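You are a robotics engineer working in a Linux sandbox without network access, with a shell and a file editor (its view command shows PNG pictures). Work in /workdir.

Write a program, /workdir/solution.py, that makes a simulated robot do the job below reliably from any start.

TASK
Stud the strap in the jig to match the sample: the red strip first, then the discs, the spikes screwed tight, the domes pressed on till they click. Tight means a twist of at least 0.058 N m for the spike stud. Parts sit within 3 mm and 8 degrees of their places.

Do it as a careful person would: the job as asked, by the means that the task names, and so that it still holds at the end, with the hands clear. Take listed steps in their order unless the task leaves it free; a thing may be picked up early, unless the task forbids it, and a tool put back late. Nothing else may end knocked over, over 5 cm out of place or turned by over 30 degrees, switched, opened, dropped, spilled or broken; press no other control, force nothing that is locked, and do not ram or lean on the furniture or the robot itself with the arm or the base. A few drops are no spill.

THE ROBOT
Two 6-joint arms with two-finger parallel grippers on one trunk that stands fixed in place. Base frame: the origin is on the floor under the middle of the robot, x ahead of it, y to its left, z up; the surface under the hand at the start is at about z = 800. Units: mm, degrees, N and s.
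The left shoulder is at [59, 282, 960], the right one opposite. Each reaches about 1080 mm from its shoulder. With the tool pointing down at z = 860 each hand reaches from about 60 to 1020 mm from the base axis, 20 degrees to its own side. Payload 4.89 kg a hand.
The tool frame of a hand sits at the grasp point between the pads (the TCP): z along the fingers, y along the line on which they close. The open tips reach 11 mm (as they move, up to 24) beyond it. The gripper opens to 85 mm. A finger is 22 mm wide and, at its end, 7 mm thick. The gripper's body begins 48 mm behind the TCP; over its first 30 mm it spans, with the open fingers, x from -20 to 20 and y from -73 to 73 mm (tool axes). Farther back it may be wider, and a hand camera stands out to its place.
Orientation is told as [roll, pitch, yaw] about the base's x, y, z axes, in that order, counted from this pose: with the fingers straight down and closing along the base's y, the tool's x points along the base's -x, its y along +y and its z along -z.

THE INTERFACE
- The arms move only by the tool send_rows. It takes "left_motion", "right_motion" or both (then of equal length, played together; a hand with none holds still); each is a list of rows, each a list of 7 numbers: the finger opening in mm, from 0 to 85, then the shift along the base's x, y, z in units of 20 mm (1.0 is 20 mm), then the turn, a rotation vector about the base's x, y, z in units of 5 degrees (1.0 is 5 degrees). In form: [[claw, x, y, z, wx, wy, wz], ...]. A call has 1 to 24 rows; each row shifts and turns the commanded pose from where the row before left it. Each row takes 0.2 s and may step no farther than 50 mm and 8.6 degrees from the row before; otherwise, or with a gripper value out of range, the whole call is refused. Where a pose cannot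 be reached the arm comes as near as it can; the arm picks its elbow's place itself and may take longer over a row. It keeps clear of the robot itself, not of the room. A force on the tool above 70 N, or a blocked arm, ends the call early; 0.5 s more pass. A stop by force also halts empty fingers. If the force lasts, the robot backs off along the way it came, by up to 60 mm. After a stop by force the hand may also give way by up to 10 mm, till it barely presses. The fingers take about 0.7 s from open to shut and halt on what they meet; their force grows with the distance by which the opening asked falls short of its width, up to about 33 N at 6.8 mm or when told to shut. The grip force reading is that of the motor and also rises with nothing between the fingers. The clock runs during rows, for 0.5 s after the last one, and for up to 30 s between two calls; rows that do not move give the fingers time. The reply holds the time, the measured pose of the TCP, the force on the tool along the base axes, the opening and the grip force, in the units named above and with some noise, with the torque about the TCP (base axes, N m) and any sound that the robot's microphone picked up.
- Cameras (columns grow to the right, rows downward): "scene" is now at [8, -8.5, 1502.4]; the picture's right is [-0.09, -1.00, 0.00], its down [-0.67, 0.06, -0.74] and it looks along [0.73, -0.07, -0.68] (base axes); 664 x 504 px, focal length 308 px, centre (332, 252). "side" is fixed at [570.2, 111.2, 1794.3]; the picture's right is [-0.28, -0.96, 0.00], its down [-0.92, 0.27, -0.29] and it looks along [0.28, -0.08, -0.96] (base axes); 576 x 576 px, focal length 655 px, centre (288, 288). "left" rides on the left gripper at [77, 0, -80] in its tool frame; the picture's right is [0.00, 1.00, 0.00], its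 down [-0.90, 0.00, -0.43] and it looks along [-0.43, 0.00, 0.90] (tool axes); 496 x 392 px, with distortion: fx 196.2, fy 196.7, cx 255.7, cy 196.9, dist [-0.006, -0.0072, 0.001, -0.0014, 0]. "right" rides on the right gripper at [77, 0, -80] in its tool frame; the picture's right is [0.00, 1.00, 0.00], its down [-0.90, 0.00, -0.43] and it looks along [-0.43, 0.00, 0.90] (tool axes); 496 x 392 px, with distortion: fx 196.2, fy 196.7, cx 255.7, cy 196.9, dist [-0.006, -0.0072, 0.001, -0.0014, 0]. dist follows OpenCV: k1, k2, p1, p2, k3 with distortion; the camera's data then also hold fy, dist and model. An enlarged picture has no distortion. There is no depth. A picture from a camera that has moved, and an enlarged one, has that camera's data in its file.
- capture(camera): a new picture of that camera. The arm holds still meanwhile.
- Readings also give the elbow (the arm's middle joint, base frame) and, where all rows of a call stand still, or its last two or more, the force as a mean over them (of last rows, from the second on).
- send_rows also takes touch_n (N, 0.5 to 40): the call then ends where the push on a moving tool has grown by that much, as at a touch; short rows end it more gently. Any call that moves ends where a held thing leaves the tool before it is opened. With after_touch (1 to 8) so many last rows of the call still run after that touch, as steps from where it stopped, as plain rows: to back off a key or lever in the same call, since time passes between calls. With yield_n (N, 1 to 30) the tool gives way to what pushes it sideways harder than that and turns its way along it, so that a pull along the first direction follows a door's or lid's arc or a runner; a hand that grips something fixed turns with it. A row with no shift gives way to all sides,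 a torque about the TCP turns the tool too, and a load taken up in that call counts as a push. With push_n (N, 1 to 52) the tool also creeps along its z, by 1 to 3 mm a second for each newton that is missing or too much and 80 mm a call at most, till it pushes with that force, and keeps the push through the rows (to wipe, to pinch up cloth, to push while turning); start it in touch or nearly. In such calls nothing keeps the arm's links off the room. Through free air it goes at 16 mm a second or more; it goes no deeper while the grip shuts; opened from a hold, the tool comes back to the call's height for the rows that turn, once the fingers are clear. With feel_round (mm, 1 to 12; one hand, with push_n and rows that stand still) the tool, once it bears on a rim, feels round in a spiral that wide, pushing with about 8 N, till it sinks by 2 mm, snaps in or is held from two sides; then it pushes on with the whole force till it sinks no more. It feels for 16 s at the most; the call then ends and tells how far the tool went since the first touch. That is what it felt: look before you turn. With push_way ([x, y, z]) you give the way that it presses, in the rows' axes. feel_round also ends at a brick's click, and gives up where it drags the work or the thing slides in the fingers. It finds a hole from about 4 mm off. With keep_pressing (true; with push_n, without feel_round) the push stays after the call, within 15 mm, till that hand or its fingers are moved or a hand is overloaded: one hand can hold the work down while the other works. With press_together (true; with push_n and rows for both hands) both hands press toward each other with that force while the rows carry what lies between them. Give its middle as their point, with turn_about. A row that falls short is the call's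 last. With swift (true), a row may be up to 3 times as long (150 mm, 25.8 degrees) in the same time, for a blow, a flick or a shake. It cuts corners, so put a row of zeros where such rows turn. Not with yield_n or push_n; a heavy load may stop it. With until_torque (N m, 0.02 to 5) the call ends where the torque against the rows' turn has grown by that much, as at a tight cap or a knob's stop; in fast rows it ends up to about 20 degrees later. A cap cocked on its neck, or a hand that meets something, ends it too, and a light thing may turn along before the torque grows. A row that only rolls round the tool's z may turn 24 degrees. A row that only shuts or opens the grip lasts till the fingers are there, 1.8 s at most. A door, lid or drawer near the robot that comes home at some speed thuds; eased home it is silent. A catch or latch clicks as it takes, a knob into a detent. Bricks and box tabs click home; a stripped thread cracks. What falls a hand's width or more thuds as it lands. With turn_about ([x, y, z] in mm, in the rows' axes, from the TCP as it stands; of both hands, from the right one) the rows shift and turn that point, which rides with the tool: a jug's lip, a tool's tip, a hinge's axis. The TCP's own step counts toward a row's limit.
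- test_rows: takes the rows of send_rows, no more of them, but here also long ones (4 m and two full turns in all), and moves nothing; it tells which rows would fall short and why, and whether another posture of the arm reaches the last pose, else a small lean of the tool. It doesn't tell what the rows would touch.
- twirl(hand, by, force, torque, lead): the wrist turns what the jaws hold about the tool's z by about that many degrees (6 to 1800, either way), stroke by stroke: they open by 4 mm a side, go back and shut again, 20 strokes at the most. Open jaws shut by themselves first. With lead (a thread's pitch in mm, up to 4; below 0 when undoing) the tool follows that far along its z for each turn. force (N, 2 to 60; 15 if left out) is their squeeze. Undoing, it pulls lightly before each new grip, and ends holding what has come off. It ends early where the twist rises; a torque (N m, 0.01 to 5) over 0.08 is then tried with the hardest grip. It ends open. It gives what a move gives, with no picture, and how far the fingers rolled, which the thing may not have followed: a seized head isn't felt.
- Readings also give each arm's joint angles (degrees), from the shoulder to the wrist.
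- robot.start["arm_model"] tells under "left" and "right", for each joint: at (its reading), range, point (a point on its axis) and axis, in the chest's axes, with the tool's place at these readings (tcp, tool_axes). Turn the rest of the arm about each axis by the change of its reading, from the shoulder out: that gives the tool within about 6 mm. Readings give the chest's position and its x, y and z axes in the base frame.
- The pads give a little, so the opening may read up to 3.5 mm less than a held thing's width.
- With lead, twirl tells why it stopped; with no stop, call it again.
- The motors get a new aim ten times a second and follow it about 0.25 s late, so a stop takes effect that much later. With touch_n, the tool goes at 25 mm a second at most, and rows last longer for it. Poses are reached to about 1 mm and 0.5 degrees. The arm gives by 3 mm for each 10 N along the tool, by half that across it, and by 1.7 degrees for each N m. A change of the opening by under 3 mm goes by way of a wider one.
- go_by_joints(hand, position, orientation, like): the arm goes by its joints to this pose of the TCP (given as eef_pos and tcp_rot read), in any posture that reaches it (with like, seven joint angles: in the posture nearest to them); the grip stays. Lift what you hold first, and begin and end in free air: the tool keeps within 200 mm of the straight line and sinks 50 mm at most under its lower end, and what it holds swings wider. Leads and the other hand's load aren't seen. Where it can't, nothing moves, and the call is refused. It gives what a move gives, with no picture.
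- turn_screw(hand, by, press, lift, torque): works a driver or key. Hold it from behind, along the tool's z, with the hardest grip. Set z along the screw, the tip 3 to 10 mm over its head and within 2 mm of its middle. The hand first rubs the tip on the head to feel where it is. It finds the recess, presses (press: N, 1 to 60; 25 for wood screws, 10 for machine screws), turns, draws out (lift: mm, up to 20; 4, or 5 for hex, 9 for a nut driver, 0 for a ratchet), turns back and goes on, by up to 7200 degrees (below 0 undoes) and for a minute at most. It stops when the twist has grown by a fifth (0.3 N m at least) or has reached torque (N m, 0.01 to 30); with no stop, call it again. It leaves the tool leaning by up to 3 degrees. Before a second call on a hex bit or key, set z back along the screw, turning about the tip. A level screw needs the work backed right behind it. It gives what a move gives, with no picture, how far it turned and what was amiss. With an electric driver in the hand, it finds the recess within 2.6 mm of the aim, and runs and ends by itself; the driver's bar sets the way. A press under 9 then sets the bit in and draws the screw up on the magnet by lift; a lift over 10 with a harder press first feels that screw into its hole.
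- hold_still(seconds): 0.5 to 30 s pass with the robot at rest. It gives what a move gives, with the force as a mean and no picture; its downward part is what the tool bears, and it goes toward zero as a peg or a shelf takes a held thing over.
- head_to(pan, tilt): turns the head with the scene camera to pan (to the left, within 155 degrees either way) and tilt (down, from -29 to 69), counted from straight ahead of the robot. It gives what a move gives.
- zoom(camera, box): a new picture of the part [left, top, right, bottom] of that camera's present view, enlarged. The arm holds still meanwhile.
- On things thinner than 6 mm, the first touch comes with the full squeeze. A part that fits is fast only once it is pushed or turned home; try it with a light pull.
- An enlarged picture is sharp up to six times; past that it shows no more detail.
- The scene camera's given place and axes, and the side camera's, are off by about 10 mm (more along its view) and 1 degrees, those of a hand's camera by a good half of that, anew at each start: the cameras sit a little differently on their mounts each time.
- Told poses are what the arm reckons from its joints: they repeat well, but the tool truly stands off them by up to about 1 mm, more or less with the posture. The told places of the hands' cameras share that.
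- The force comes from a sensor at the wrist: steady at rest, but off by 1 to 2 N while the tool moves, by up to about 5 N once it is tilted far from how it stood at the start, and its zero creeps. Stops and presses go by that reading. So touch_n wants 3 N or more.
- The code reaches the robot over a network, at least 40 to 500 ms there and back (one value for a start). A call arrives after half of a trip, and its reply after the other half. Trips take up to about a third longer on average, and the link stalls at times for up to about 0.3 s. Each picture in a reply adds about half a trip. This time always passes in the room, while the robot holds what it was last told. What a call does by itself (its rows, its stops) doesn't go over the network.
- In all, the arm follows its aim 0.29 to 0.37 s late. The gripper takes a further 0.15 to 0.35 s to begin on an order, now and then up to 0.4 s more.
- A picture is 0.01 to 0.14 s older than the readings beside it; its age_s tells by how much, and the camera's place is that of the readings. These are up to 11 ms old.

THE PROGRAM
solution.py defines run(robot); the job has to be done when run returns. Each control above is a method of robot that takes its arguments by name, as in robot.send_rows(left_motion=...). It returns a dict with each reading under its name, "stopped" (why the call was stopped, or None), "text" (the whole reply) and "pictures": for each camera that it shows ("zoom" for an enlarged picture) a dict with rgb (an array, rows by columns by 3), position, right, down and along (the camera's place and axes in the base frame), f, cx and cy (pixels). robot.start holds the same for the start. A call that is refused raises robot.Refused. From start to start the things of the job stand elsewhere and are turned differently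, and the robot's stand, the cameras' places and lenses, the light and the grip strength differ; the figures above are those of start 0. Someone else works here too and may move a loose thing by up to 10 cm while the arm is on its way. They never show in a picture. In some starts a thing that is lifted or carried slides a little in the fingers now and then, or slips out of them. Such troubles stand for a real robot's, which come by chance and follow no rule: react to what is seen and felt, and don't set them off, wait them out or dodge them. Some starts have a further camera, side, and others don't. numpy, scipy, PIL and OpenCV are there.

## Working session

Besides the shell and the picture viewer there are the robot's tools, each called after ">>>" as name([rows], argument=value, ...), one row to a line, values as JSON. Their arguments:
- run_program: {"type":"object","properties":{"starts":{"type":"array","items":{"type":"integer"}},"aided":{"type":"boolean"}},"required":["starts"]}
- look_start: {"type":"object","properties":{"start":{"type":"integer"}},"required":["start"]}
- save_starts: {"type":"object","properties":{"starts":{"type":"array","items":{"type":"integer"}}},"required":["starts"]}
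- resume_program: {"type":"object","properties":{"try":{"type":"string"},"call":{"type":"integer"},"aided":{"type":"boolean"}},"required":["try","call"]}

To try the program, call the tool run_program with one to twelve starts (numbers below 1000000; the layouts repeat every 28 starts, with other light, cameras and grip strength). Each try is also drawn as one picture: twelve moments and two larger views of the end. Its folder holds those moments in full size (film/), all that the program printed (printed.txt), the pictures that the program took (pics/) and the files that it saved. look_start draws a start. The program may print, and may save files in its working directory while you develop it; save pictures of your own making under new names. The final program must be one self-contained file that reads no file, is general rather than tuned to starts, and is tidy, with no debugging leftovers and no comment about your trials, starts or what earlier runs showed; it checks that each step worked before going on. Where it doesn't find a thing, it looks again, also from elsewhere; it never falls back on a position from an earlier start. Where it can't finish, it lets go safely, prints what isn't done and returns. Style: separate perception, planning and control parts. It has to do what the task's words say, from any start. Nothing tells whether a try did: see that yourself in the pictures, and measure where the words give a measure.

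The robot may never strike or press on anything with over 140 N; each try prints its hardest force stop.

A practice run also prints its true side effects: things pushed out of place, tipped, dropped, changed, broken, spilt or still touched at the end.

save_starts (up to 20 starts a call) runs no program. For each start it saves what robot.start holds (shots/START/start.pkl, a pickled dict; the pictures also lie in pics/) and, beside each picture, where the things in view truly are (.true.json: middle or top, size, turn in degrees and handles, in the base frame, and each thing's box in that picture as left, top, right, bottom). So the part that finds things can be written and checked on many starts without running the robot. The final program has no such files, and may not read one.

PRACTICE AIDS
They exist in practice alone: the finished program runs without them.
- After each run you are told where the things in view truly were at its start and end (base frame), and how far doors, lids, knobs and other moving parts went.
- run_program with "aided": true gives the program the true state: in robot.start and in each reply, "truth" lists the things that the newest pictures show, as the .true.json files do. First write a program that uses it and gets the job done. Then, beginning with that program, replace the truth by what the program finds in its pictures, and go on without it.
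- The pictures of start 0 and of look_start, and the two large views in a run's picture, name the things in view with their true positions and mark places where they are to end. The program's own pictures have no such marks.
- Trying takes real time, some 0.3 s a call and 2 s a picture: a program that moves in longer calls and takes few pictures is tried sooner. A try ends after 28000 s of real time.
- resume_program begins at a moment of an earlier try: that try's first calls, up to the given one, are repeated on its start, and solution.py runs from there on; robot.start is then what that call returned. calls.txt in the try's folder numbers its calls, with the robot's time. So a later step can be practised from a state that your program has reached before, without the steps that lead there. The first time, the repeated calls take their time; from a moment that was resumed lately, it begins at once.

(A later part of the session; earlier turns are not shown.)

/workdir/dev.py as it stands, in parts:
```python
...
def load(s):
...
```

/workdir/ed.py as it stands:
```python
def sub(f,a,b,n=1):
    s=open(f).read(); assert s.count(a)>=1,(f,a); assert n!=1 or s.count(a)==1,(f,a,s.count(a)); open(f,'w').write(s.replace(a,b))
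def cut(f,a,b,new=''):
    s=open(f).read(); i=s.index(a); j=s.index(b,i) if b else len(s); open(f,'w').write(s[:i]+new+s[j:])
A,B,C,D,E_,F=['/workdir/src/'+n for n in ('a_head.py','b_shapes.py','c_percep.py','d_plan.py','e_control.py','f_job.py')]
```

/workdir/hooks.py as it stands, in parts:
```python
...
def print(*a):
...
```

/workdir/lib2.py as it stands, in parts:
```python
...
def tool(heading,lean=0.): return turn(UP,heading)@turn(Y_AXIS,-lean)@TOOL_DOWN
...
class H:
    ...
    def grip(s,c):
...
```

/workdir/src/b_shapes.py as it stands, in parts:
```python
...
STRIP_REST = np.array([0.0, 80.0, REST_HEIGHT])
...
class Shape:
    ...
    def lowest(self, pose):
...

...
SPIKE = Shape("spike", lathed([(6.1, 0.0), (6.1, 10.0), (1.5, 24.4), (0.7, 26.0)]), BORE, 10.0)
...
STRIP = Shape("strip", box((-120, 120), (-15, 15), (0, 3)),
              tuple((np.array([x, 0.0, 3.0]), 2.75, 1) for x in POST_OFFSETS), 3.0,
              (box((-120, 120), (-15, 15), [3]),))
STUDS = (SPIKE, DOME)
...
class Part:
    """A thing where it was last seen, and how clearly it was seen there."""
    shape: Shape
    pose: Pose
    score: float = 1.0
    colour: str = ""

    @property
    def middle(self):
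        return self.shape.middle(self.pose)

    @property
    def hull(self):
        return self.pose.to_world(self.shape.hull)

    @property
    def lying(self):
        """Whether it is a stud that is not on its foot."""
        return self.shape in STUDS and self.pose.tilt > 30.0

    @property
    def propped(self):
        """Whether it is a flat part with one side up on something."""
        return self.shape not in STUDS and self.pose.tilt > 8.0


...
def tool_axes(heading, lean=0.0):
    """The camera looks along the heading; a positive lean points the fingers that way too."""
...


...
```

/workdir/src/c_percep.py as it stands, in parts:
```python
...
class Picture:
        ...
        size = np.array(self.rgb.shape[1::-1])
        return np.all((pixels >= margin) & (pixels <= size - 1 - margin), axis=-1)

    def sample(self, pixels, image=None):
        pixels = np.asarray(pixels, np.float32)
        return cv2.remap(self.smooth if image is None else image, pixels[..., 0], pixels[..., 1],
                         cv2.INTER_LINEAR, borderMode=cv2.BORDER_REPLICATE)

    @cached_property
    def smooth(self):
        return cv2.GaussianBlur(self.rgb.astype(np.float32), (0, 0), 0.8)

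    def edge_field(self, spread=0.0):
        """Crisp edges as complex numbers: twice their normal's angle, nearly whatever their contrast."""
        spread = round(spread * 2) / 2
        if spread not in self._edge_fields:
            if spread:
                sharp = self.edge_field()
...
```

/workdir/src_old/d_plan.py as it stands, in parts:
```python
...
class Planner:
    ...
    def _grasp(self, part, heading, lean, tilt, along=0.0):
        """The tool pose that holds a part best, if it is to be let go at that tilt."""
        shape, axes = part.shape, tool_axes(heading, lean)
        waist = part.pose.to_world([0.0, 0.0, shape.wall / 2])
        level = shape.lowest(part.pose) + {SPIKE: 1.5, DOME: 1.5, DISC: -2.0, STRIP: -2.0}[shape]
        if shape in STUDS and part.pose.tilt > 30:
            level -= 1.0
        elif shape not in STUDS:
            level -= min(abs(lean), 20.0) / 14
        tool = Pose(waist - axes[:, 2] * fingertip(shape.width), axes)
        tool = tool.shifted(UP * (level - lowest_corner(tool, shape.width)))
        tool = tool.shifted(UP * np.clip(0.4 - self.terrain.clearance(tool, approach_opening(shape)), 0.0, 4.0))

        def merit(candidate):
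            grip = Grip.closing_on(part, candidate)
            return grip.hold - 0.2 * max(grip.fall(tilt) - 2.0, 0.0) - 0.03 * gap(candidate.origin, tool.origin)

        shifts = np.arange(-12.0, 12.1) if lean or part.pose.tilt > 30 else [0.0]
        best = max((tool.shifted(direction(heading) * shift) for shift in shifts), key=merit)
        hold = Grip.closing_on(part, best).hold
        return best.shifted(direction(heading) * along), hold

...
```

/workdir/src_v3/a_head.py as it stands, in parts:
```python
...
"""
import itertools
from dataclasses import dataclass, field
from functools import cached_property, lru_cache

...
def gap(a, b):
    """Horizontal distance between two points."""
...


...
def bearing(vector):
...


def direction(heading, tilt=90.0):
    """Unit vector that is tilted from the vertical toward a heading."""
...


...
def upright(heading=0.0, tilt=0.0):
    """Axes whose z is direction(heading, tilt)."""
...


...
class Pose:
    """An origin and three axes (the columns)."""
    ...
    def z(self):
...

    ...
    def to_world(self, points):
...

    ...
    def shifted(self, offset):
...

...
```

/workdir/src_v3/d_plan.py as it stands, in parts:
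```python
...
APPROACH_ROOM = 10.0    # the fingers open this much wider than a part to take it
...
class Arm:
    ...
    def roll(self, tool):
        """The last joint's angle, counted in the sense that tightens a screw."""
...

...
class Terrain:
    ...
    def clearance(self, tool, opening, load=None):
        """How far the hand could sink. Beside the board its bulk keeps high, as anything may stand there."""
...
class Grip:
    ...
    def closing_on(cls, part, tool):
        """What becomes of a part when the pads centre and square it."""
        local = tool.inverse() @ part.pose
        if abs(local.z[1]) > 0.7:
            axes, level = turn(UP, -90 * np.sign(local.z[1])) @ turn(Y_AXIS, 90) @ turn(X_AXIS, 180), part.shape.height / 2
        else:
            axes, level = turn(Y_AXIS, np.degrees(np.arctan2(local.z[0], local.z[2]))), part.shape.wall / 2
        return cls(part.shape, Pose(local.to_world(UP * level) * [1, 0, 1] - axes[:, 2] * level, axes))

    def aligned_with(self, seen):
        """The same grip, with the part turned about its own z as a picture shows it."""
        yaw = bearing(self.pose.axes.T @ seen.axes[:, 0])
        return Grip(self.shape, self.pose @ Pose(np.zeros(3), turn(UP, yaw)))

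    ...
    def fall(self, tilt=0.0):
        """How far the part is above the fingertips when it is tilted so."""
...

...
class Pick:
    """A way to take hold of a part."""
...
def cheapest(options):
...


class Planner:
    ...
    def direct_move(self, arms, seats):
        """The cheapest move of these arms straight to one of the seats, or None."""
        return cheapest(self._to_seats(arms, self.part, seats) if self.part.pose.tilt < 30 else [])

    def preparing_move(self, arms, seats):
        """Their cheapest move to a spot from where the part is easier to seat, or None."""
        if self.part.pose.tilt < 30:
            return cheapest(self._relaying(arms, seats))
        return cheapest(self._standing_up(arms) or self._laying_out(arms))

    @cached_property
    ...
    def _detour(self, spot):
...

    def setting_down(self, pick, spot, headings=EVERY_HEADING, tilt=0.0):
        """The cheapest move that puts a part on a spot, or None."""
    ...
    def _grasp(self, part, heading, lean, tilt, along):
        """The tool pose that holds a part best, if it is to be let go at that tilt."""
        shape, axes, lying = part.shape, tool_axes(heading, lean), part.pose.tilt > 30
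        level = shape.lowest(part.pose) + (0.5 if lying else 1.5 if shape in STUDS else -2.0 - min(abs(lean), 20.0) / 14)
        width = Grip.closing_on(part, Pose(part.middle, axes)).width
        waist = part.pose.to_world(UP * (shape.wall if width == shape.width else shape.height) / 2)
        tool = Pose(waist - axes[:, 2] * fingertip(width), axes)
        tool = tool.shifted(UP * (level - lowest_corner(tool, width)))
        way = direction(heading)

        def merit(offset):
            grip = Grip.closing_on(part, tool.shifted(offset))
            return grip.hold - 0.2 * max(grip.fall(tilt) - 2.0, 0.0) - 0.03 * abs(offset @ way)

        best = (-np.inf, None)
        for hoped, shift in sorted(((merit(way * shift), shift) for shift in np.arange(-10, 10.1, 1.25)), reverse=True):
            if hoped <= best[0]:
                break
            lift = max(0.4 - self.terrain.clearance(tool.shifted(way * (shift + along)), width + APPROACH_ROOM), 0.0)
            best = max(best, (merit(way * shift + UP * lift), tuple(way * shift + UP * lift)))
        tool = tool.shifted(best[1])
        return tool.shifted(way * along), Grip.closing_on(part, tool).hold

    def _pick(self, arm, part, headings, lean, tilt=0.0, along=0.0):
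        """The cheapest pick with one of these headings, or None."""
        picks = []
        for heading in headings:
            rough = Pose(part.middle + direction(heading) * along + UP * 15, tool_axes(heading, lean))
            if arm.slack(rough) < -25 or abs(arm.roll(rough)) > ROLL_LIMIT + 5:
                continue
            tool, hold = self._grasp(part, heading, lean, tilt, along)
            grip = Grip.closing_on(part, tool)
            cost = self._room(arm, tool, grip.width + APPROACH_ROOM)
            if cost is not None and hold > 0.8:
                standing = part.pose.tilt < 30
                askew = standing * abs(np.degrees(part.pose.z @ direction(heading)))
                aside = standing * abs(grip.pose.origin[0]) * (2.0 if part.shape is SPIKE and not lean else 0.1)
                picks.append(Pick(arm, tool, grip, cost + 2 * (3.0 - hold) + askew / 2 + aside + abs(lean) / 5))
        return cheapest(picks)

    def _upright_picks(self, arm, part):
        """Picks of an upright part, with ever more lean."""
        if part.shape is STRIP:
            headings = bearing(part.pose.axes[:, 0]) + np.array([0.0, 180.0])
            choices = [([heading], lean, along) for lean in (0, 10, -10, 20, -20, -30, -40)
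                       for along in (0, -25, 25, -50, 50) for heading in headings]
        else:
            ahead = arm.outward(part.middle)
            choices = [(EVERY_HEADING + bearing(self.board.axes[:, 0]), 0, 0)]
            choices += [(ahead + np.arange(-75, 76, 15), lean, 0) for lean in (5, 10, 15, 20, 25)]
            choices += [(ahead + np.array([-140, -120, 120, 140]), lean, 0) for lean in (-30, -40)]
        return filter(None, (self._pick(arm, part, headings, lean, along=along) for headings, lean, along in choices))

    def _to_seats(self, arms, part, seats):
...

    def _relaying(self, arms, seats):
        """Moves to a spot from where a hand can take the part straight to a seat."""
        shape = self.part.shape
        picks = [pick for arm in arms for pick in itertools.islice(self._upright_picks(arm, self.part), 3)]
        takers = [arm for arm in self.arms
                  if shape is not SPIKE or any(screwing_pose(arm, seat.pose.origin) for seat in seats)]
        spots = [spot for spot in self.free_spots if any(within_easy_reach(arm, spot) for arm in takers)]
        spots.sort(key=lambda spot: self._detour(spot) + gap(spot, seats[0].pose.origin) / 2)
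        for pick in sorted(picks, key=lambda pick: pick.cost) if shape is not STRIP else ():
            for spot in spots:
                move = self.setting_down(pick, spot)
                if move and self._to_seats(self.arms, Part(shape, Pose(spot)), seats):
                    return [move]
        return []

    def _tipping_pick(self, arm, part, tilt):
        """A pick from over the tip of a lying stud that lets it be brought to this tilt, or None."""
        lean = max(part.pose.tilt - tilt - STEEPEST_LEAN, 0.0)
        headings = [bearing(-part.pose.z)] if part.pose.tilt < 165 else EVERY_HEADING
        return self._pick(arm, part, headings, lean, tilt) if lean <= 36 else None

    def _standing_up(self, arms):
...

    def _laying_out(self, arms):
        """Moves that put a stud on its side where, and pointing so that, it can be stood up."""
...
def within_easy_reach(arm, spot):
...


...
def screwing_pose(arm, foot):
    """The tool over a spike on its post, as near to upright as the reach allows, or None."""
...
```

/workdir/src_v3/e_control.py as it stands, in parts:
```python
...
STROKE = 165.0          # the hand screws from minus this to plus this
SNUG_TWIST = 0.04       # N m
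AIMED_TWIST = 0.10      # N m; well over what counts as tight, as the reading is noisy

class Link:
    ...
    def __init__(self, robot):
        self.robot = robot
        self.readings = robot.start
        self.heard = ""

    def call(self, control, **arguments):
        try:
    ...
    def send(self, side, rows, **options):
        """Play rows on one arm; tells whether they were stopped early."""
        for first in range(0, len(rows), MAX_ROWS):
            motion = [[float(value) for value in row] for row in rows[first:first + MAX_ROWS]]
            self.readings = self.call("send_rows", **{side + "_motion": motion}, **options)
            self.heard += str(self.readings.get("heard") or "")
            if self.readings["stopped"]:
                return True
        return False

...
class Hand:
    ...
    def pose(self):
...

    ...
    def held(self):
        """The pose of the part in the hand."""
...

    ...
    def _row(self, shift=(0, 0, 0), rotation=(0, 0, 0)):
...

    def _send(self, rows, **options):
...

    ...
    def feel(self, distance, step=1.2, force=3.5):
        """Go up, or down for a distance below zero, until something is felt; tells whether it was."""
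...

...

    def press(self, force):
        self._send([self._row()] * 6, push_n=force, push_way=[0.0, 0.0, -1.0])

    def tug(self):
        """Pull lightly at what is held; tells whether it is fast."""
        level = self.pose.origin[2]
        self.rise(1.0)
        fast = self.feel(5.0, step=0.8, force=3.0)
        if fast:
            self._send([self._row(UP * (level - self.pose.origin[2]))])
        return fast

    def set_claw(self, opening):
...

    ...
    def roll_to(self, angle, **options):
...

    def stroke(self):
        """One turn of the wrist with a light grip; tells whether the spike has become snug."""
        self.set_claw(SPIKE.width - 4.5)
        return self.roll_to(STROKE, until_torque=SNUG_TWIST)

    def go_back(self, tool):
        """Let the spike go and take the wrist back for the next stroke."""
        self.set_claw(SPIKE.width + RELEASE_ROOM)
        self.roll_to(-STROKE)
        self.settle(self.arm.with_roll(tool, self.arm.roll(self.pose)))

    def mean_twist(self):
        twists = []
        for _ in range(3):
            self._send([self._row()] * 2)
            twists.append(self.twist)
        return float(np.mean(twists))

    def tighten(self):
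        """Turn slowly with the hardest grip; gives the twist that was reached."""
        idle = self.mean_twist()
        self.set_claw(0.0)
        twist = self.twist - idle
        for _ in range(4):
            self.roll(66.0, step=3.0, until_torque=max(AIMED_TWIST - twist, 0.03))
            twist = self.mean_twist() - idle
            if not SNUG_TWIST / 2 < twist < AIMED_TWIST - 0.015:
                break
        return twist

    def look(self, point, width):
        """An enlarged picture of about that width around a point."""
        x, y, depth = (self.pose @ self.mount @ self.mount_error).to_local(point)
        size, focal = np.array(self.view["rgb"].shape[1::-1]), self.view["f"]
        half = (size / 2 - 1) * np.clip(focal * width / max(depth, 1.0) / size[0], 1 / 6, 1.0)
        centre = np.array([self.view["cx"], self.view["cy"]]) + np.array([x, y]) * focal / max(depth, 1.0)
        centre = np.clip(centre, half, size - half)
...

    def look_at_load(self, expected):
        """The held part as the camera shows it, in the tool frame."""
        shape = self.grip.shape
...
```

```bash
cd /workdir && cat > t20.py <<'EOF'
import pickle,glob,numpy as np,json,os
for run in sorted(glob.glob('runs/01[89]_*')):
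    try: R=pickle.load(open(run+'/rec.pkl','rb'))
    except Exception as e: continue
    known=[];out=[]
    first=next((i for i,r in enumerate(R) if r['caller']=='locate_row'),len(R))
    fi=next((i for i,r in enumerate(R) if r['caller']=='locate_post'),len(R))
    for i,r in enumerate(R[:fi]):
        for t in r['truth']:
            n=t['name'];c=np.array(t['centre'],float)
            if not any(n==m and np.hypot(*(c-d)[:2])<6 for m,d in known):
                if any(n==m for m,d in known) and i>0 and ('stud' not in n or sum(n==m for m,d in known)>=(4 if 'spike' in n else 3)): out.append((i,r['caller'],n[:18],c.round().tolist()))
                known.append((n,c))
    print(run,first,fi,out[:3])
print(sorted({t['name'] for t in R[0]['truth']}))
EOF
python3 t20.py 2>&1 | cut -c1-300; grep -c 'no longer where' runs/019*/log.txt
```

```text
runs/018_start1 4 5 []
runs/018_start11 4 5 []
runs/018_start13 4 5 []
runs/018_start15 4 5 []
runs/018_start17 4 5 []
runs/018_start19 4 5 []
runs/018_start22 4 5 []
runs/018_start26 4 5 []
runs/018_start3 4 5 []
runs/018_start5 10 11 []
runs/018_start7 4 5 []
runs/018_start9 4 5 []
runs/019_start1 32 61 [(4, 'search', 'iron pattern weigh', [885.0, -495.0, 824.0])]
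runs/019_start11 29 33 [(4, 'search', 'iron pattern weigh', [885.0, -345.0, 824.0]), (31, 'inspect', 'red leather strip', [885.0, 60.0, 814.0])]
runs/019_start17 36 51 [(4, 'search', 'iron pattern weigh', [565.0, 445.0, 824.0]), (38, 'locate_row', 'red leather strip', [485.0, 25.0, 818.0]), (40, 'overview', 'red leather strip', [552.0, 35.0, 821.0])]
runs/019_start2 78 84 [(4, 'search', 'iron pattern weigh', [565.0, 445.0, 824.0]), (18, 'look_closely', 'dome stud', [523.0, -221.0, 816.0]), (80, 'locate_row', 'red leather strip', [485.0, 34.0, 818.0])]
runs/019_start22 29 39 [(4, 'search', 'iron pattern weigh', [835.0, -395.0, 824.0]), (37, 'inspect', 'red leather strip', [835.0, 9.0, 814.0])]
runs/019_start23 40 57 [(4, 'search', 'iron pattern weigh', [615.0, 495.0, 824.0]), (45, 'locate_row', 'sample card', [526.0, 103.0, 839.0]), (49, 'locate_row', 'red leather strip', [546.0, 88.0, 818.0])]
runs/019_start25 29 33 [(4, 'search', 'iron pattern weigh', [835.0, -395.0, 824.0]), (31, 'inspect', 'red leather strip', [835.0, 10.0, 814.0])]
runs/019_start3 31 38 [(4, 'search', 'iron pattern weigh', [615.0, 495.0, 824.0]), (33, 'inspect', 'red leather strip', [615.0, 55.0, 817.0])]
runs/019_start4 84 116 [(4, 'search', 'iron pattern weigh', [835.0, -545.0, 824.0])]
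runs/019_start5 78 88 [(4, 'search', 'iron pattern weigh', [615.0, 495.0, 824.0]), (80, 'locate_row', 'red leather strip', [535.0, 74.0, 818.0]), (84, 'locate_row', 'red leather strip', [535.0, 84.0, 818.0])]
runs/019_start6 46 58 [(4, 'search', 'iron pattern weigh', [835.0, -345.0, 824.0]), (54, 'locate_row', 'red leather strip', [915.0, 66.0, 818.0]), (56, 'inspect', 'red leather strip', [835.0, 60.0, 814.0])]
runs/019_start9 41 59 [(4, 'search', 'iron pattern weigh', [835.0, -445.0, 824.0]), (55, 'locate_row', 'red leather strip', [916.0, -33.0, 818.0]), (57, 'inspect', 'red leather strip', [835.0, -40.0, 814.0])]
['amber ballpoint pen', 'brass concho disc', 'dome stud', 'red leather strip', 'sample card', 'spike stud', 'studding board', 'teal concho disc', 'waist strap']
runs/019_start1/log.txt:8
runs/019_start11/log.txt:9
runs/019_start17/log.txt:0
runs/019_start2/log.txt:1
runs/019_start22/log.txt:1
runs/019_start23/log.txt:0
runs/019_start25/log.txt:0
runs/019_start3/log.txt:7
runs/019_start4/log.txt:10
runs/019_start5/log.txt:0
runs/019_start6/log.txt:2
runs/019_start9/log.txt:2
```

```bash
cd /workdir && cat > e1.py <<'EOF'
from ed import *
# ---- head
sub(A,"import itertools\n","import itertools\nfrom collections import Counter\n")
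# ---- planner
sub(D,'''    shape: Shape
    pose: Pose

    @classmethod''','''    shape: Shape
    pose: Pose
    colour: str

    @classmethod''')
sub(D,"[1, 0, 1] - axes[:, 2] * level, axes))","[1, 0, 1] - axes[:, 2] * level, axes), part.colour)")
cut(D,"    def aligned_with(","    @property\n    def width")
sub(D,'''    @cached_property
    def surface(self):''','''    @property
    def easy_tilt(self):
        """The tilt at which it is best put down: a stud upright if it is held so, else the hand upright."""
        tilt = float(np.degrees(np.arctan2(self.pose.z[0], -self.pose.z[2])))
        if self.shape not in STUDS:
            return tilt
        return 0.0 if self.pose.tilt > 135 else float(np.copysign(88.0, tilt))

    @cached_property
    def surface(self):''')
sub(D,"return cheapest(self._to_seats(arms, self.part, seats) if self.part.pose.tilt < 30 else [])",
      "return cheapest([] if self.part.lying or self.part.propped else self._to_seats(arms, self.part, seats))")
sub(D,'''        if self.part.pose.tilt < 30:
            return cheapest(self._relaying(arms, seats))
        return cheapest(self._standing_up(arms) or self._laying_out(arms))
''','''        if self.part.lying:
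            return cheapest(self._standing_up(arms) or self._laying_out(arms))
        picks = sorted((pick for arm in arms for pick in itertools.islice(self._upright_picks(arm, self.part), 6)),
                       key=lambda pick: pick.cost)
        if self.part.shape is STRIP:
            return cheapest(map(self.laying_aside, picks))
        return self._relaying(picks, seats)

    def laying_aside(self, pick):
        """A move that puts the strip on its rests, or another part where it is easily taken up again, or None."""
        if pick.grip.shape is STRIP:
            along = self.board.axes[:, 0] * np.copysign(1.0, -pick.tool.axes[:, 0] @ self.board.axes[:, 0])
            return self.setting_down(pick, self.board.to_world(STRIP_REST), [bearing(along)])
        spots = sorted(self.free_spots, key=lambda spot: not within_easy_reach(pick.arm, spot))
        return next(filter(None, (self.setting_down(pick, spot, tilt=pick.grip.easy_tilt) for spot in spots)), None)
''')
sub(D,'''        shape, axes, lying = part.shape, tool_axes(heading, lean), part.pose.tilt > 30
        level = shape.lowest(part.pose) + (0.5 if lying else''','''        shape, axes = part.shape, tool_axes(heading, lean)
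        level = shape.lowest(part.pose) + (0.5 if part.lying or part.propped else''')
sub(D,'''            return grip.hold - 0.2 * max(grip.fall(tilt) - 2.0, 0.0) - 0.03 * abs(offset @ way)
''','''            return grip.hold - 0.2 * (not part.propped) * max(grip.fall(tilt) - 2.0, 0.0) - 0.03 * abs(offset @ way)
''')
sub(D,'''            lift = max(0.4 - self.terrain.clearance(tool.shifted(way * (shift + along)), width + APPROACH_ROOM), 0.0)
''','''            there = tool.shifted(way * (shift + along))
            lift = max(0.4 - self.terrain.clearance(there, width + APPROACH_ROOM), -self.terrain.clearance(there, width + 2), 0.0)
''')
cut(D,"                standing = part.pose.tilt < 30\n","        return cheapest(picks)",'''                askew = abs(np.degrees(part.pose.z @ (tool.axes[:, 1] if part.propped else direction(heading))))
                aside = abs(grip.pose.origin[0]) * (2.0 if part.shape is SPIKE and not lean else 0.1)
                picks.append(Pick(arm, tool, grip, cost + 2 * (3.0 - hold) + abs(lean) / 5 + (not part.lying) * (askew / 2 + aside)))
''')
sub(D,"for along in (0, -25, 25, -50, 50) for heading","for along in (0, -17, 17, -34, 34, -51, 51) for heading")
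cut(D,"    def _relaying(","    def _tipping_pick",'''    def _relaying(self, picks, seats):
        """A move to a spot from where a hand can take the part straight to a seat, or None."""
        shape = self.part.shape
        takers = [arm for arm in self.arms
                  if shape is not SPIKE or any(screwing_pose(arm, seat.pose.origin) for seat in seats)]
        spots = [spot for spot in self.free_spots if any(within_easy_reach(arm, spot) for arm in takers)]
        spots.sort(key=lambda spot: self._detour(spot) + gap(spot, seats[0].pose.origin) / 2)
        for pick in picks:
            moves = filter(None, (self.setting_down(pick, spot, tilt=pick.grip.easy_tilt) for spot in spots))
            for move in itertools.islice(moves, 12):
                if self._to_seats(self.arms, Part(shape, Pose(move.spot)), seats):
                    return move
        return None

''')
# ---- control
sub(E_,"SNUG_TWIST = 0.04       # N m\n","")
cut(E_,"    def press(self, force):","    def tug(",'''    def press_till_click(self):
        """Push down, ever harder; tells whether a click has been heard."""
        for force in (9.0, 16.0):
            if not self.link.clicked:
                self.feel(-6.0, step=0.8, force=force)
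        return self.link.clicked

''')
sub(E_,'''        self.heard = ""

''','''        self.clicked = False

''')
sub(E_,'''            self.heard += str(self.readings.get("heard") or "")
''','''            self.clicked |= any(sound in str(self.readings.get("heard")) for sound in ("click", "snap"))
''')
cut(E_,"    def stroke(self):","    def go_back",'''    def stroke(self):
        """One turn of the wrist with a light grip, which slips once the spike is snug."""
        self.set_claw(SPIKE.width - 4.5)
        self.roll_to(STROKE, until_torque=AIMED_TWIST)

''')
cut(E_,"    def mean_twist(self):","    def look(self",'''    def mean_twist(self):
        twists = [self.twist]
        for _ in range(4):
            self._send([self._row()])
            twists.append(self.twist)
        return float(np.mean(twists))

    def tighten(self):
        """Turn by small steps with the hardest grip; gives the twist that is then held."""
        idle = self.mean_twist()
        self.set_claw(0.0)
        high = 0
        for _ in range(8):
            self.roll(7.0)
            high = high + 1 if self.twist - idle > AIMED_TWIST else 0
            if high == 2:
                break
        return self.mean_twist() - idle

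''')
cut(E_,"\n    def look_at_load","","\n")
EOF
python3 e1.py && grep -n "tighten\|twist" runs/018_start5/log.txt | head; ls runs | head -40 | tr '\n' ' '; grep -l twist runs/*/printed.txt
```

```text
003_start3 004_start3 005_start3 006_start0 006_start3 007_start0 008_start0 009_start0 010_start11 010_start17 010_start19 010_start21 010_start22 010_start3 010_start4 010_start6 011_start3 012_start3 013_start3 014_start3 015_start3 016_start14 016_start3 017_start3 017_start8 018_start1 018_start11 018_start13 018_start15 018_start17 018_start19 018_start22 018_start26 018_start3 018_start5 018_start7 018_start9 019_start1 019_start11 019_start17 
```

```bash
cd /workdir && for r in 003_start3 004_start3 005_start3 011_start3 012_start3 013_start3 014_start3 015_start3 016_start3 016_start14 017_start8; do echo == $r $(wc -l < runs/$r/printed.txt); grep -i -h "twist\|torq\|tight" runs/$r/printed.txt runs/$r/log.txt 2>/dev/null | cut -c1-170 | head -14; done 2>&1 | head -120
```

```text
bash: line 143: runs/003_start3/printed.txt: No such file or directory
== 003_start3
== 004_start3 34
left_ft_torque: [0.01, -0.03, -0.02]
right_ft_torque: [0.06, 0.06, 0.0]
== 005_start3 41
left_ft_torque: [0.05, -0.04, -0.01]
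right_ft_torque: [0.05, 0.1, 0.0]
bash: line 143: runs/011_start3/printed.txt: No such file or directory
== 011_start3
== 012_start3 75
== 013_start3 41
== 014_start3 63
left_ft_torque: [-0.01, -0.02, 0.0]
right_ft_torque: [0.1, 0.07, 0.01]
== 015_start3 55
turn t 262.9 [614.9, -11.5, 846.7] [0.0, -1.1, 69.9] F [0.5, 0.0, 0.3] T [0.03, 0.12, 0.0] g 12.4 9.5 | stopped in row 7 (right hand): the torque grew by the amount asked
== 016_start3 69
== 016_start14 5
== 017_start8 129
```

```bash
cd /workdir && cut -c1-150 runs/016_start3/printed.txt | head -70; grep -h "tighten" runs/019_*/log.txt | awk '{for(i=1;i<=NF;i++) if($i=="tighten" && $(i+1)>0.03) print}' | cut -c1-100 | head -30
```

```text
down (4, 0) [619.1 -12.  851.8] t 13.4 [619.3, -12.5, 851.1] [-0.1, 0.2, 0.0] F [0.2, -0.5, 0.8] T [0.08, 0.05, -0.01] g 12.4 41.2 | stopped in row 4 
   truth {'name': 'spike stud', 'centre': [620.0, -12.0, 838.0], 'yaw': 110.0, 'tilt': 0, 'foot_top_z': [825.0, 851.0]}
   truth {'name': 'waist strap', 'centre': [615.0, 90.0, 817.0], 'yaw': -90.0, 'tilt': 0, 'foot_top_z': [809.0, 825.0]}
up t 14.7 [619.4, -12.4, 854.4] [-0.1, 0.2, 0.0] F [0.7, -0.1, 0.0] T [0.01, 0.13, -0.01] g 12.4 41.4 |  | 
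down (3, 0) [618.2 -12.3 852.3] t 19.8 [618.2, -12.3, 851.2] [-0.1, 0.2, 0.0] F [0.4, 0.2, 1.2] T [-0.03, 0.06, 0.01] g 12.4 40.7 | stopped in row 4 (
   truth {'name': 'spike stud', 'centre': [619.0, -12.0, 838.0], 'yaw': 110.0, 'tilt': 0, 'foot_top_z': [825.0, 851.0]}
   truth {'name': 'waist strap', 'centre': [615.0, 90.0, 817.0], 'yaw': -90.0, 'tilt': 0, 'foot_top_z': [809.0, 825.0]}
up t 21.0 [618.3, -12.3, 854.3] [-0.1, 0.2, 0.0] F [0.1, 0.1, 0.2] T [-0.03, 0.04, -0.01] g 12.4 40.6 |  | 
down (2, 0) [617.3 -12.4 852.1] t 23.6 [617.3, -12.5, 851.2] [-0.1, 0.2, 0.0] F [1.0, -0.2, 1.6] T [0.03, 0.14, -0.01] g 12.4 40.5 | stopped in row 4 
   truth {'name': 'spike stud', 'centre': [618.0, -12.0, 838.0], 'yaw': 110.0, 'tilt': 0, 'foot_top_z': [825.0, 851.0]}
   truth {'name': 'waist strap', 'centre': [615.0, 90.0, 817.0], 'yaw': -90.0, 'tilt': 0, 'foot_top_z': [809.0, 825.0]}
up t 24.8 [617.0, -12.4, 854.2] [-0.1, 0.2, 0.0] F [0.2, -0.4, 0.5] T [0.06, 0.05, 0.0] g 12.4 41.3 |  | 
down (1, 0) [615.8 -12.4 851.8] t 27.3 [615.2, -12.3, 850.3] [-0.1, 0.2, 0.0] F [-0.1, 0.0, 0.9] T [0.01, 0.09, 0.01] g 12.4 41.3 | stopped in row 4 (
   truth {'name': 'spike stud', 'centre': [616.0, -12.0, 837.0], 'yaw': 109.0, 'tilt': 0, 'foot_top_z': [824.0, 850.0]}
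   truth {'name': 'waist strap', 'centre': [616.0, 90.0, 817.0], 'yaw': -90.0, 'tilt': 0, 'foot_top_z': [809.0, 826.0]}
up t 28.7 [617.0, -12.2, 854.2] [-0.1, -0.1, 0.0] F [0.3, -0.6, -0.4] T [0.08, 0.05, 0.0] g 12.4 40.6 |  | 
down (0, 0) [614.5 -12.5 852.6] t 32.5 [614.4, -12.2, 850.1] [-0.1, 0.0, 0.0] F [0.0, -0.8, 1.1] T [0.12, 0.0, 0.01] g 12.4 41.1 | stopped in row 5 (r
   truth {'name': 'spike stud', 'centre': [615.0, -12.0, 837.0], 'yaw': 109.0, 'tilt': 0, 'foot_top_z': [824.0, 850.0]}
   truth {'name': 'waist strap', 'centre': [615.0, 90.0, 817.0], 'yaw': -90.0, 'tilt': 0, 'foot_top_z': [809.0, 825.0]}
up t 33.9 [614.6, -12.3, 853.2] [-0.1, 0.0, 0.0] F [-0.2, 0.0, -0.7] T [-0.01, -0.01, -0.01] g 12.4 40.5 |  | 
down (-1, 0) [613.5 -12.3 852.2] t 37.9 [614.3, -12.3, 850.2] [-0.1, -0.1, 0.0] F [0.5, -0.1, 0.6] T [0.02, 0.03, -0.01] g 12.4 40.5 | stopped in row 
   truth {'name': 'spike stud', 'centre': [615.0, -12.0, 837.0], 'yaw': 109.0, 'tilt': 0, 'foot_top_z': [824.0, 850.0]}
   truth {'name': 'waist strap', 'centre': [615.0, 90.0, 817.0], 'yaw': -90.0, 'tilt': 0, 'foot_top_z': [809.0, 825.0]}
up t 39.4 [613.2, -12.3, 853.0] [-0.1, 0.0, 0.0] F [0.8, -1.3, 0.6] T [0.18, 0.13, -0.01] g 12.4 40.7 |  | 
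down (-2, 0) [613.5 -12.4 852.2] t 43.4 [613.6, -12.2, 850.4] [-0.1, -0.2, 0.0] F [3.3, -0.3, 1.6] T [0.07, 0.03, 0.0] g 12.4 40.7 | stopped in row 6 
   truth {'name': 'spike stud', 'centre': [614.0, -12.0, 837.0], 'yaw': 109.0, 'tilt': 0, 'foot_top_z': [824.0, 850.0]}
   truth {'name': 'waist strap', 'centre': [615.0, 90.0, 817.0], 'yaw': -90.0, 'tilt': 1, 'foot_top_z': [809.0, 826.0]}
up t 44.7 [612.2, -12.3, 852.9] [-0.1, 0.0, 0.0] F [0.7, 0.1, -0.4] T [-0.02, 0.11, -0.01] g 12.4 41.3 |  | 
down (-3, 0) [612.4 -12.3 852.4] t 47.4 [613.2, -12.3, 850.3] [-0.1, -0.1, 0.0] F [1.3, -0.2, 1.4] T [0.03, 0.04, 0.01] g 12.4 40.4 | stopped in row 5
   truth {'name': 'spike stud', 'centre': [614.0, -12.0, 837.0], 'yaw': 109.0, 'tilt': 0, 'foot_top_z': [824.0, 850.0]}
   truth {'name': 'waist strap', 'centre': [614.0, 90.0, 817.0], 'yaw': -90.0, 'tilt': 0, 'foot_top_z': [809.0, 825.0]}
up t 48.8 [611.9, -12.4, 853.0] [-0.1, 0.0, 0.0] F [0.3, 0.0, 0.6] T [0.0, 0.08, 0.0] g 12.4 41.0 |  | 
down (0, 3) [615.3  -9.  852.1] t 51.4 [615.3, -8.0, 851.0] [-0.1, -0.1, 0.0] F [0.4, -0.4, 1.0] T [0.06, 0.06, 0.0] g 12.4 40.8 | stopped in row 5 (r
   truth {'name': 'spike stud', 'centre': [616.0, -8.0, 838.0], 'yaw': 109.0, 'tilt': 0, 'foot_top_z': [825.0, 851.0]}
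   truth {'name': 'waist strap', 'centre': [614.0, 90.0, 817.0], 'yaw': -90.0, 'tilt': 0, 'foot_top_z': [809.0, 825.0]}
up t 52.7 [615.4, -8.2, 854.3] [-0.1, -0.1, 0.0] F [0.3, -0.3, 0.1] T [0.04, 0.06, 0.0] g 12.4 41.1 |  | 
down (0, 2) [615.3 -10.4 852.2] t 55.2 [615.4, -10.2, 851.1] [-0.1, -0.1, 0.0] F [0.2, -0.4, 0.1] T [0.06, 0.02, 0.0] g 12.4 40.9 | stopped in row 4 (
   truth {'name': 'spike stud', 'centre': [616.0, -10.0, 838.0], 'yaw': 109.0, 'tilt': 0, 'foot_top_z': [825.0, 851.0]}
   truth {'name': 'waist strap', 'centre': [614.0, 90.0, 817.0], 'yaw': -90.0, 'tilt': 0, 'foot_top_z': [809.0, 825.0]}
up t 56.5 [615.1, -10.2, 854.2] [-0.1, 0.0, 0.0] F [0.1, -0.2, -0.3] T [0.03, 0.03, -0.01] g 12.4 41.1 |  | 
down (0, 1) [614.8 -11.1 851.9] t 60.2 [614.8, -11.3, 850.0] [-0.2, 0.1, 0.0] F [0.8, -0.1, 1.3] T [0.0, 0.12, 0.0] g 12.4 41.0 | stopped in row 4 (ri
   truth {'name': 'spike stud', 'centre': [615.0, -12.0, 837.0], 'yaw': 109.0, 'tilt': 0, 'foot_top_z': [824.0, 850.0]}
   truth {'name': 'waist strap', 'centre': [615.0, 90.0, 817.0], 'yaw': -90.0, 'tilt': 0, 'foot_top_z': [809.0, 825.0]}
up t 61.6 [615.0, -11.5, 853.6] [-0.3, 0.1, 0.0] F [0.4, 0.0, -0.1] T [-0.02, 0.07, -0.02] g 12.4 40.8 |  | 
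down (0, -1) [614.9 -12.5 851.9] t 64.2 [615.0, -12.5, 850.2] [0.2, 0.2, 0.0] F [0.3, -0.3, 0.5] T [0.05, 0.06, 0.01] g 12.4 40.9 | stopped in row 5 (
   truth {'name': 'spike stud', 'centre': [615.0, -13.0, 837.0], 'yaw': 109.0, 'tilt': 0, 'foot_top_z': [824.0, 850.0]}
   truth {'name': 'waist strap', 'centre': [615.0, 89.0, 817.0], 'yaw': -90.0, 'tilt': 0, 'foot_top_z': [809.0, 825.0]}
up t 65.5 [615.0, -12.5, 853.1] [0.2, 0.2, 0.0] F [0.0, -0.3, 0.2] T [0.04, 0.02, -0.01] g 12.4 40.5 |  | 
down (0, -2) [615.1 -14.1 851.9] t 69.3 [614.9, -14.3, 850.1] [0.1, 0.3, 0.0] F [0.1, -3.7, 1.9] T [-0.02, 0.07, -0.02] g 12.4 40.3 | stopped in row 5
   truth {'name': 'spike stud', 'centre': [615.0, -14.0, 837.0], 'yaw': 109.0, 'tilt': 0, 'foot_top_z': [824.0, 850.0]}
   truth {'name': 'waist strap', 'centre': [615.0, 87.0, 817.0], 'yaw': -90.0, 'tilt': 0, 'foot_top_z': [809.0, 825.0]}
up t 70.6 [615.1, -13.3, 853.0] [0.2, 0.3, 0.0] F [0.3, 0.3, 0.3] T [-0.04, 0.06, 0.02] g 12.4 40.8 |  | 
down (0, -3) [615.1 -15.2 852.1] t 73.2 [615.2, -14.9, 850.2] [0.2, 0.2, 0.0] F [0.0, 0.7, 1.9] T [-0.12, 0.05, -0.01] g 12.4 40.9 | stopped in row 5 
   truth {'name': 'spike stud', 'centre': [615.0, -15.0, 837.0], 'yaw': 109.0, 'tilt': 1, 'foot_top_z': [824.0, 850.0]}
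   truth {'name': 'waist strap', 'centre': [615.0, 87.0, 817.0], 'yaw': -90.0, 'tilt': 0, 'foot_top_z': [809.0, 825.0]}
up t 74.5 [614.9, -15.0, 853.3] [0.2, 0.3, 0.0] F [0.7, 0.3, 0.3] T [-0.04, 0.11, 0.0] g 12.4 40.9 |  | 
down t 77.1 [614.9, -11.6, 851.0] [0.3, -0.2, 0.0] F [0.2, -0.7, 1.0] T [0.1, 0.04, 0.0] g 12.4 40.6 | stopped in row 4 (right hand): TOUCH | 
   truth {'name': 'spike stud', 'centre': [634.0, -3.0, 818.0], 'yaw': 128.0, 'tilt': 107, 'foot_top_z': [807.0, 829.0]}
leaned t 85.0 [613.6, -11.9, 851.1] [0.5, 2.5, -174.6] F [-0.2, -0.5, 0.7] T [0.07, 0.01, 0.0] g 22.1 0.1 |  | 
turn t 90.0 [614.2, -12.0, 851.2] [1.8, 1.8, -134.3] F [-0.3, -0.9, 0.3] T [0.12, -0.02, 0.01] g 6.3 0.1 |  | 
   truth {'name': 'spike stud', 'centre': [636.0, -5.0, 818.0], 'yaw': 124.0, 'tilt': 108, 'foot_top_z': [807.0, 829.0]}
   truth {'name': 'waist strap', 'centre': [615.0, 87.0, 817.0], 'yaw': -90.0, 'tilt': 0, 'foot_top_z': [809.0, 825.0]}
turn t 98.7 [613.7, -11.8, 851.2] [1.7, 1.8, -134.5] F [0.6, -0.5, 0.3] T [0.06, 0.11, 0.01] g 7.1 0.0 |  | 
   truth {'name': 'spike stud', 'centre': [636.0, -4.0, 818.0], 'yaw': 124.0, 'tilt': 107, 'foot_top_z': [807.0, 829.0]}
   truth {'name': 'waist strap', 'centre': [615.0, 87.0, 817.0], 'yaw': -90.0, 'tilt': 0, 'foot_top_z': [809.0, 825.0]}
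turn t 107.9 [613.9, -11.7, 851.2] [1.9, 1.8, -134.7] F [0.9, -1.2, 0.8] T [0.17, 0.16, 0.0] g 8.0 0.1 |  | 
   truth {'name': 'spike stud', 'centre': [636.0, -4.0, 818.0], 'yaw': 124.0, 'tilt': 107, 'foot_top_z': [807.0, 829.0]}
   truth {'name': 'waist strap', 'centre': [615.0, 87.0, 817.0], 'yaw': -90.0, 'tilt': 0, 'foot_top_z': [809.0, 825.0]}
248.45740699768066
```

```bash
cd /workdir && cut -c1-170 runs/015_start3/printed.txt | tail -38; cut -c1-150 runs/017_start8/printed.txt | tail -30; cat runs/019_*/log.txt | grep tighten | awk '{for(i=1;i<=NF;i++) if($i=="tighten") print $(i+1)}' | sort -n | tail -30 | tr '\n' ' '
```

```text
turn t 262.9 [614.9, -11.5, 846.7] [0.0, -1.1, 69.9] F [0.5, 0.0, 0.3] T [0.03, 0.12, 0.0] g 12.4 9.5 | stopped in row 7 (right hand): the torque grew by the amount asked
-45.0 125.38067722320557
   truth {'name': 'spike stud', 'centre': [615.0, -12.0, 833.0], 'yaw': 118.0, 'tilt': 0, 'foot_top_z': [820.0, 846.0]}
   truth {'name': 'spike stud', 'centre': [615.0, -12.0, 833.0], 'yaw': 118.0, 'tilt': 0, 'foot_top_z': [820.0, 846.0]}
back t 266.2 [614.9, -11.4, 846.7] [-0.9, 0.6, -169.2] F [-0.1, -0.3, 0.8] T [0.05, 0.01, 0.01] g 18.9 0.0 |  | 
grip t 267.6 [614.9, -11.6, 846.8] [-0.8, 0.6, -169.3] F [0.3, -1.0, 0.9] T [0.02, 0.07, 0.0] g 12.4 8.3 |  | 
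9.5 -162.6 [0.03, 0.11, 0.05] 8.6 
9.5 -159.9 [0.0, 0.05, 0.03] 8.7 
9.5 -156.8 [0.1, 0.07, 0.02] 8.8 
9.5 -153.7 [0.13, 0.05, 0.03] 9.6 
9.5 -150.7 [0.08, 0.14, 0.03] 8.5 
9.5 -147.7 [0.11, 0.13, 0.03] 9.4 
9.5 -145.0 [0.12, 0.2, 0.01] 8.9 
9.5 -141.7 [0.09, 0.0, 0.02] 8.6 
9.5 -133.9 [0.08, 0.06, 0.03] 8.6 
9.5 -125.9 [0.02, 0.09, 0.05] 9.0 
9.5 -117.7 [-0.01, 0.0, 0.03] 8.9 
   truth {'name': 'spike stud', 'centre': [615.0, -11.0, 833.0], 'yaw': 118.0, 'tilt': 0, 'foot_top_z': [820.0, 846.0]}
grip t 280.9 [614.9, -11.6, 846.8] [-0.9, -0.2, 142.5] F [-0.1, -0.2, 0.1] T [0.03, 0.02, 0.01] g 12.4 18.9 |  | 
7.5 -112.8 [0.05, 0.06, 0.04] 18.7 
7.5 -107.9 [0.02, 0.05, 0.03] 18.8 
7.5 -102.9 [0.01, -0.02, 0.07] 19.0 
7.5 -98.0 [0.04, 0.1, 0.07] 18.9 
   truth {'name': 'spike stud', 'centre': [615.0, -11.0, 833.0], 'yaw': 110.0, 'tilt': 0, 'foot_top_z': [820.0, 846.0]}
grip t 286.7 [614.8, -11.9, 846.7] [-1.0, -0.4, 122.4] F [0.2, -0.4, 0.1] T [0.05, 0.08, 0.03] g 12.0 41.0 |  | 
0 -92.8 [0.0, 0.08, 0.08] 40.6 
0 -87.9 [0.02, 0.09, 0.11] 41.0 
0 -82.9 [0.06, 0.04, 0.12] 40.2 
0 -77.8 [0.11, 0.07, 0.13] 41.1 
0 -72.9 [-0.02, 0.06, 0.15] 40.4 
0 -68.0 [0.08, -0.01, 0.16] 40.7 
0 -53.0 [0.05, 0.15, 0.09] 40.4 
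0 -38.1 [0.01, 0.07, 0.19] 40.4 
0 -22.9 [-0.03, -0.05, 0.1] 40.3 
0 -7.9 [0.13, 0.05, 0.14] 40.7 
   truth {'name': 'spike stud', 'centre': [614.0, -12.0, 833.0], 'yaw': 82.0, 'tilt': 0, 'foot_top_z': [820.0, 846.0]}
open t 299.3 [614.8, -11.5, 846.6] [0.4, -1.0, 32.7] F [0.5, -0.8, 0.3] T [0.12, 0.1, 0.02] g 19.1 0.1 |  | 
284.1989960670471
[ 607| 896|c572]   close left guess disc 0.44 t1 [200. -35.] -> disc teal 0.45 at [200.4 -35.7  10.9] tilt 1 err [-0.5  0.2  0.2] true tilt 0
[ 622| 916|c580]   close right guess disc 0.45 t1 [200. -36.] -> disc teal 0.44 at [199.9 -35.5  10.1] tilt 1 err [-0.3  0.7 -0.5] true tilt 0
[ 636| 934|c587]   close left guess disc 0.44 t1 [200. -35.] -> disc teal 0.46 at [200.5 -35.7  10.6] tilt 1 err [-0.6  0.   0. ] true tilt 0
[ 651| 953|c595]   close right guess disc 0.46 t1 [201. -36.] -> disc teal 0.45 at [199.9 -35.5  10.2] tilt 1 err [-0.3  0.7 -0.5] true tilt 0
[ 665| 972|c602]   close left guess disc 0.45 t1 [200. -35.] -> disc teal 0.43 at [200.6 -35.6  10.3] tilt 1 err [-0.4 -0.1 -0.3] true tilt 0
[ 681| 992|c610]   close right guess disc 0.43 t1 [201. -36.] -> disc teal 0.44 at [199.9 -35.5  10.2] tilt 1 err [-0.3  0.6 -0.5] true tilt 0
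[ 695|1011|c617]   close left guess disc 0.44 t1 [200. -35.] -> disc teal 0.42 at [200.6 -35.7  10.6] tilt 1 err [-0.5 -0.  -0.1] true tilt 0
[ 711|1031|c625]   close right guess disc 0.42 t1 [201. -36.] -> disc teal 0.40 at [199.8 -35.4  10.1] tilt 1 err [-0.2  0.7 -0.5] true tilt 0
[ 711|1032|c625] take right disc lean 5 head 6 x 4.8 hold 2.8
[ 718|1042|c630]   load 0.37 d [0.52 0.5  0.  ] [ 0.3  0.4 -0.1] true (array([ 0.3, -0. ,  0.1]), 0, -90.0) g23.5/35 F[ 0.4 -0.8  0.4]
[ 720|1047|c631]   taken g23.5/35 F[ 0.2 -0.1 -0.8] [ 4.75 -0.   21.35]
[ 725|1060|c637]    locate_post 0.37 [ 0.18  0.21 -0.13]
[ 725|1060|c637]   post shift [0.18 0.21] strap [835.0, 60.0, 817.0] board [834.88  60.85]
[ 728|1066|c639]   load 0.35 d [1.08 0.73 0.01] [ 0.2  0.5 -0.1] true (array([ 0.1,  0.2, -0.2]), 1, -81.0) g23.5/34 F[-0.2 -0.2 -0.1]
[ 734|1077|c642]   down at -34.0 off [-0.48  0.12  3.34] [ 0.2 -0.2 -0. ] lean 5.3 g23.5/36 F[ 0.  -0.5  0.2]
[ 734|1077|c642]   fast True
[ 741|1088|c649]   inspect disc 0.35 at [-34.1  -0.3   8.7] tilt 1 err [-0.5  0.9 -0.9] true tilt 0 off [-0.26  0.08 -0.28] tilt 0.6
[ 746|1097|c655]   close right guess disc 0.40 t0 [200.  39.] -> disc brass 0.34 at [200.3  39.6  10.3] tilt 1 err [-0.1  0.7 -0.4] true tilt 0
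[ 746|1097|c655] take right disc lean 15 head 4 x 7.1 hold 2.9
[ 753|1107|c660]   load 0.40 d [0.66 0.6  0.01] [-0.4  1.2  0.2] true (array([0.1, 0. , 0.2]), 1, -90.0) g24.0/35 F[-0.2 -0.1 -0.3]
[ 755|1110|c661]   taken g24.0/34 F[-0.2 -0.6 -0.9] [ 6.7  -0.   21.26]
[ 761|1122|c667]    locate_post 0.40 [ 0.23 -0.   -0.47]
[ 761|1122|c667]   post shift [ 0.23 -0.  ] strap [835.0, 60.0, 817.0] board [835.11  60.85]
[ 764|1128|c669]   load 0.38 d [0.43 0.75 0.01] [-0.6  1.2  0.3] true (array([0.2, 0.3, 0.6]), 1, -64.0) g24.0/34 F[ 0.1 -0.7 -0.8]
[ 768|1137|c671]   down at -102.0 off [-0.41  0.1   3.97] [ 0.1 -0.   0.2] lean 14.7 g24.0/35 F[-0.4 -0.5  0.8]
[ 768|1137|c671]   fast True
[ 776|1151|c678]   inspect disc 0.29 at [-101.6   -0.6    8.7] tilt 2 err [ 0.2  0.5 -0.9] true tilt 0 off [-0.65 -0.44 -0.29] tilt 2.2
gave up: enough
not done: spike, dome, spike, dome, spike, dome, spike
[ 782|1157|c680] end 309 pictures
0.003 0.003 0.003 0.003 0.003 0.004 0.004 0.004 0.005 0.006 0.007 0.007 0.008 0.009 0.010 0.010 0.010 0.010 0.010 0.010 0.012 0.013 0.013 0.013 0.013 0.017 0.017 0.017 0.017 0.020 
```

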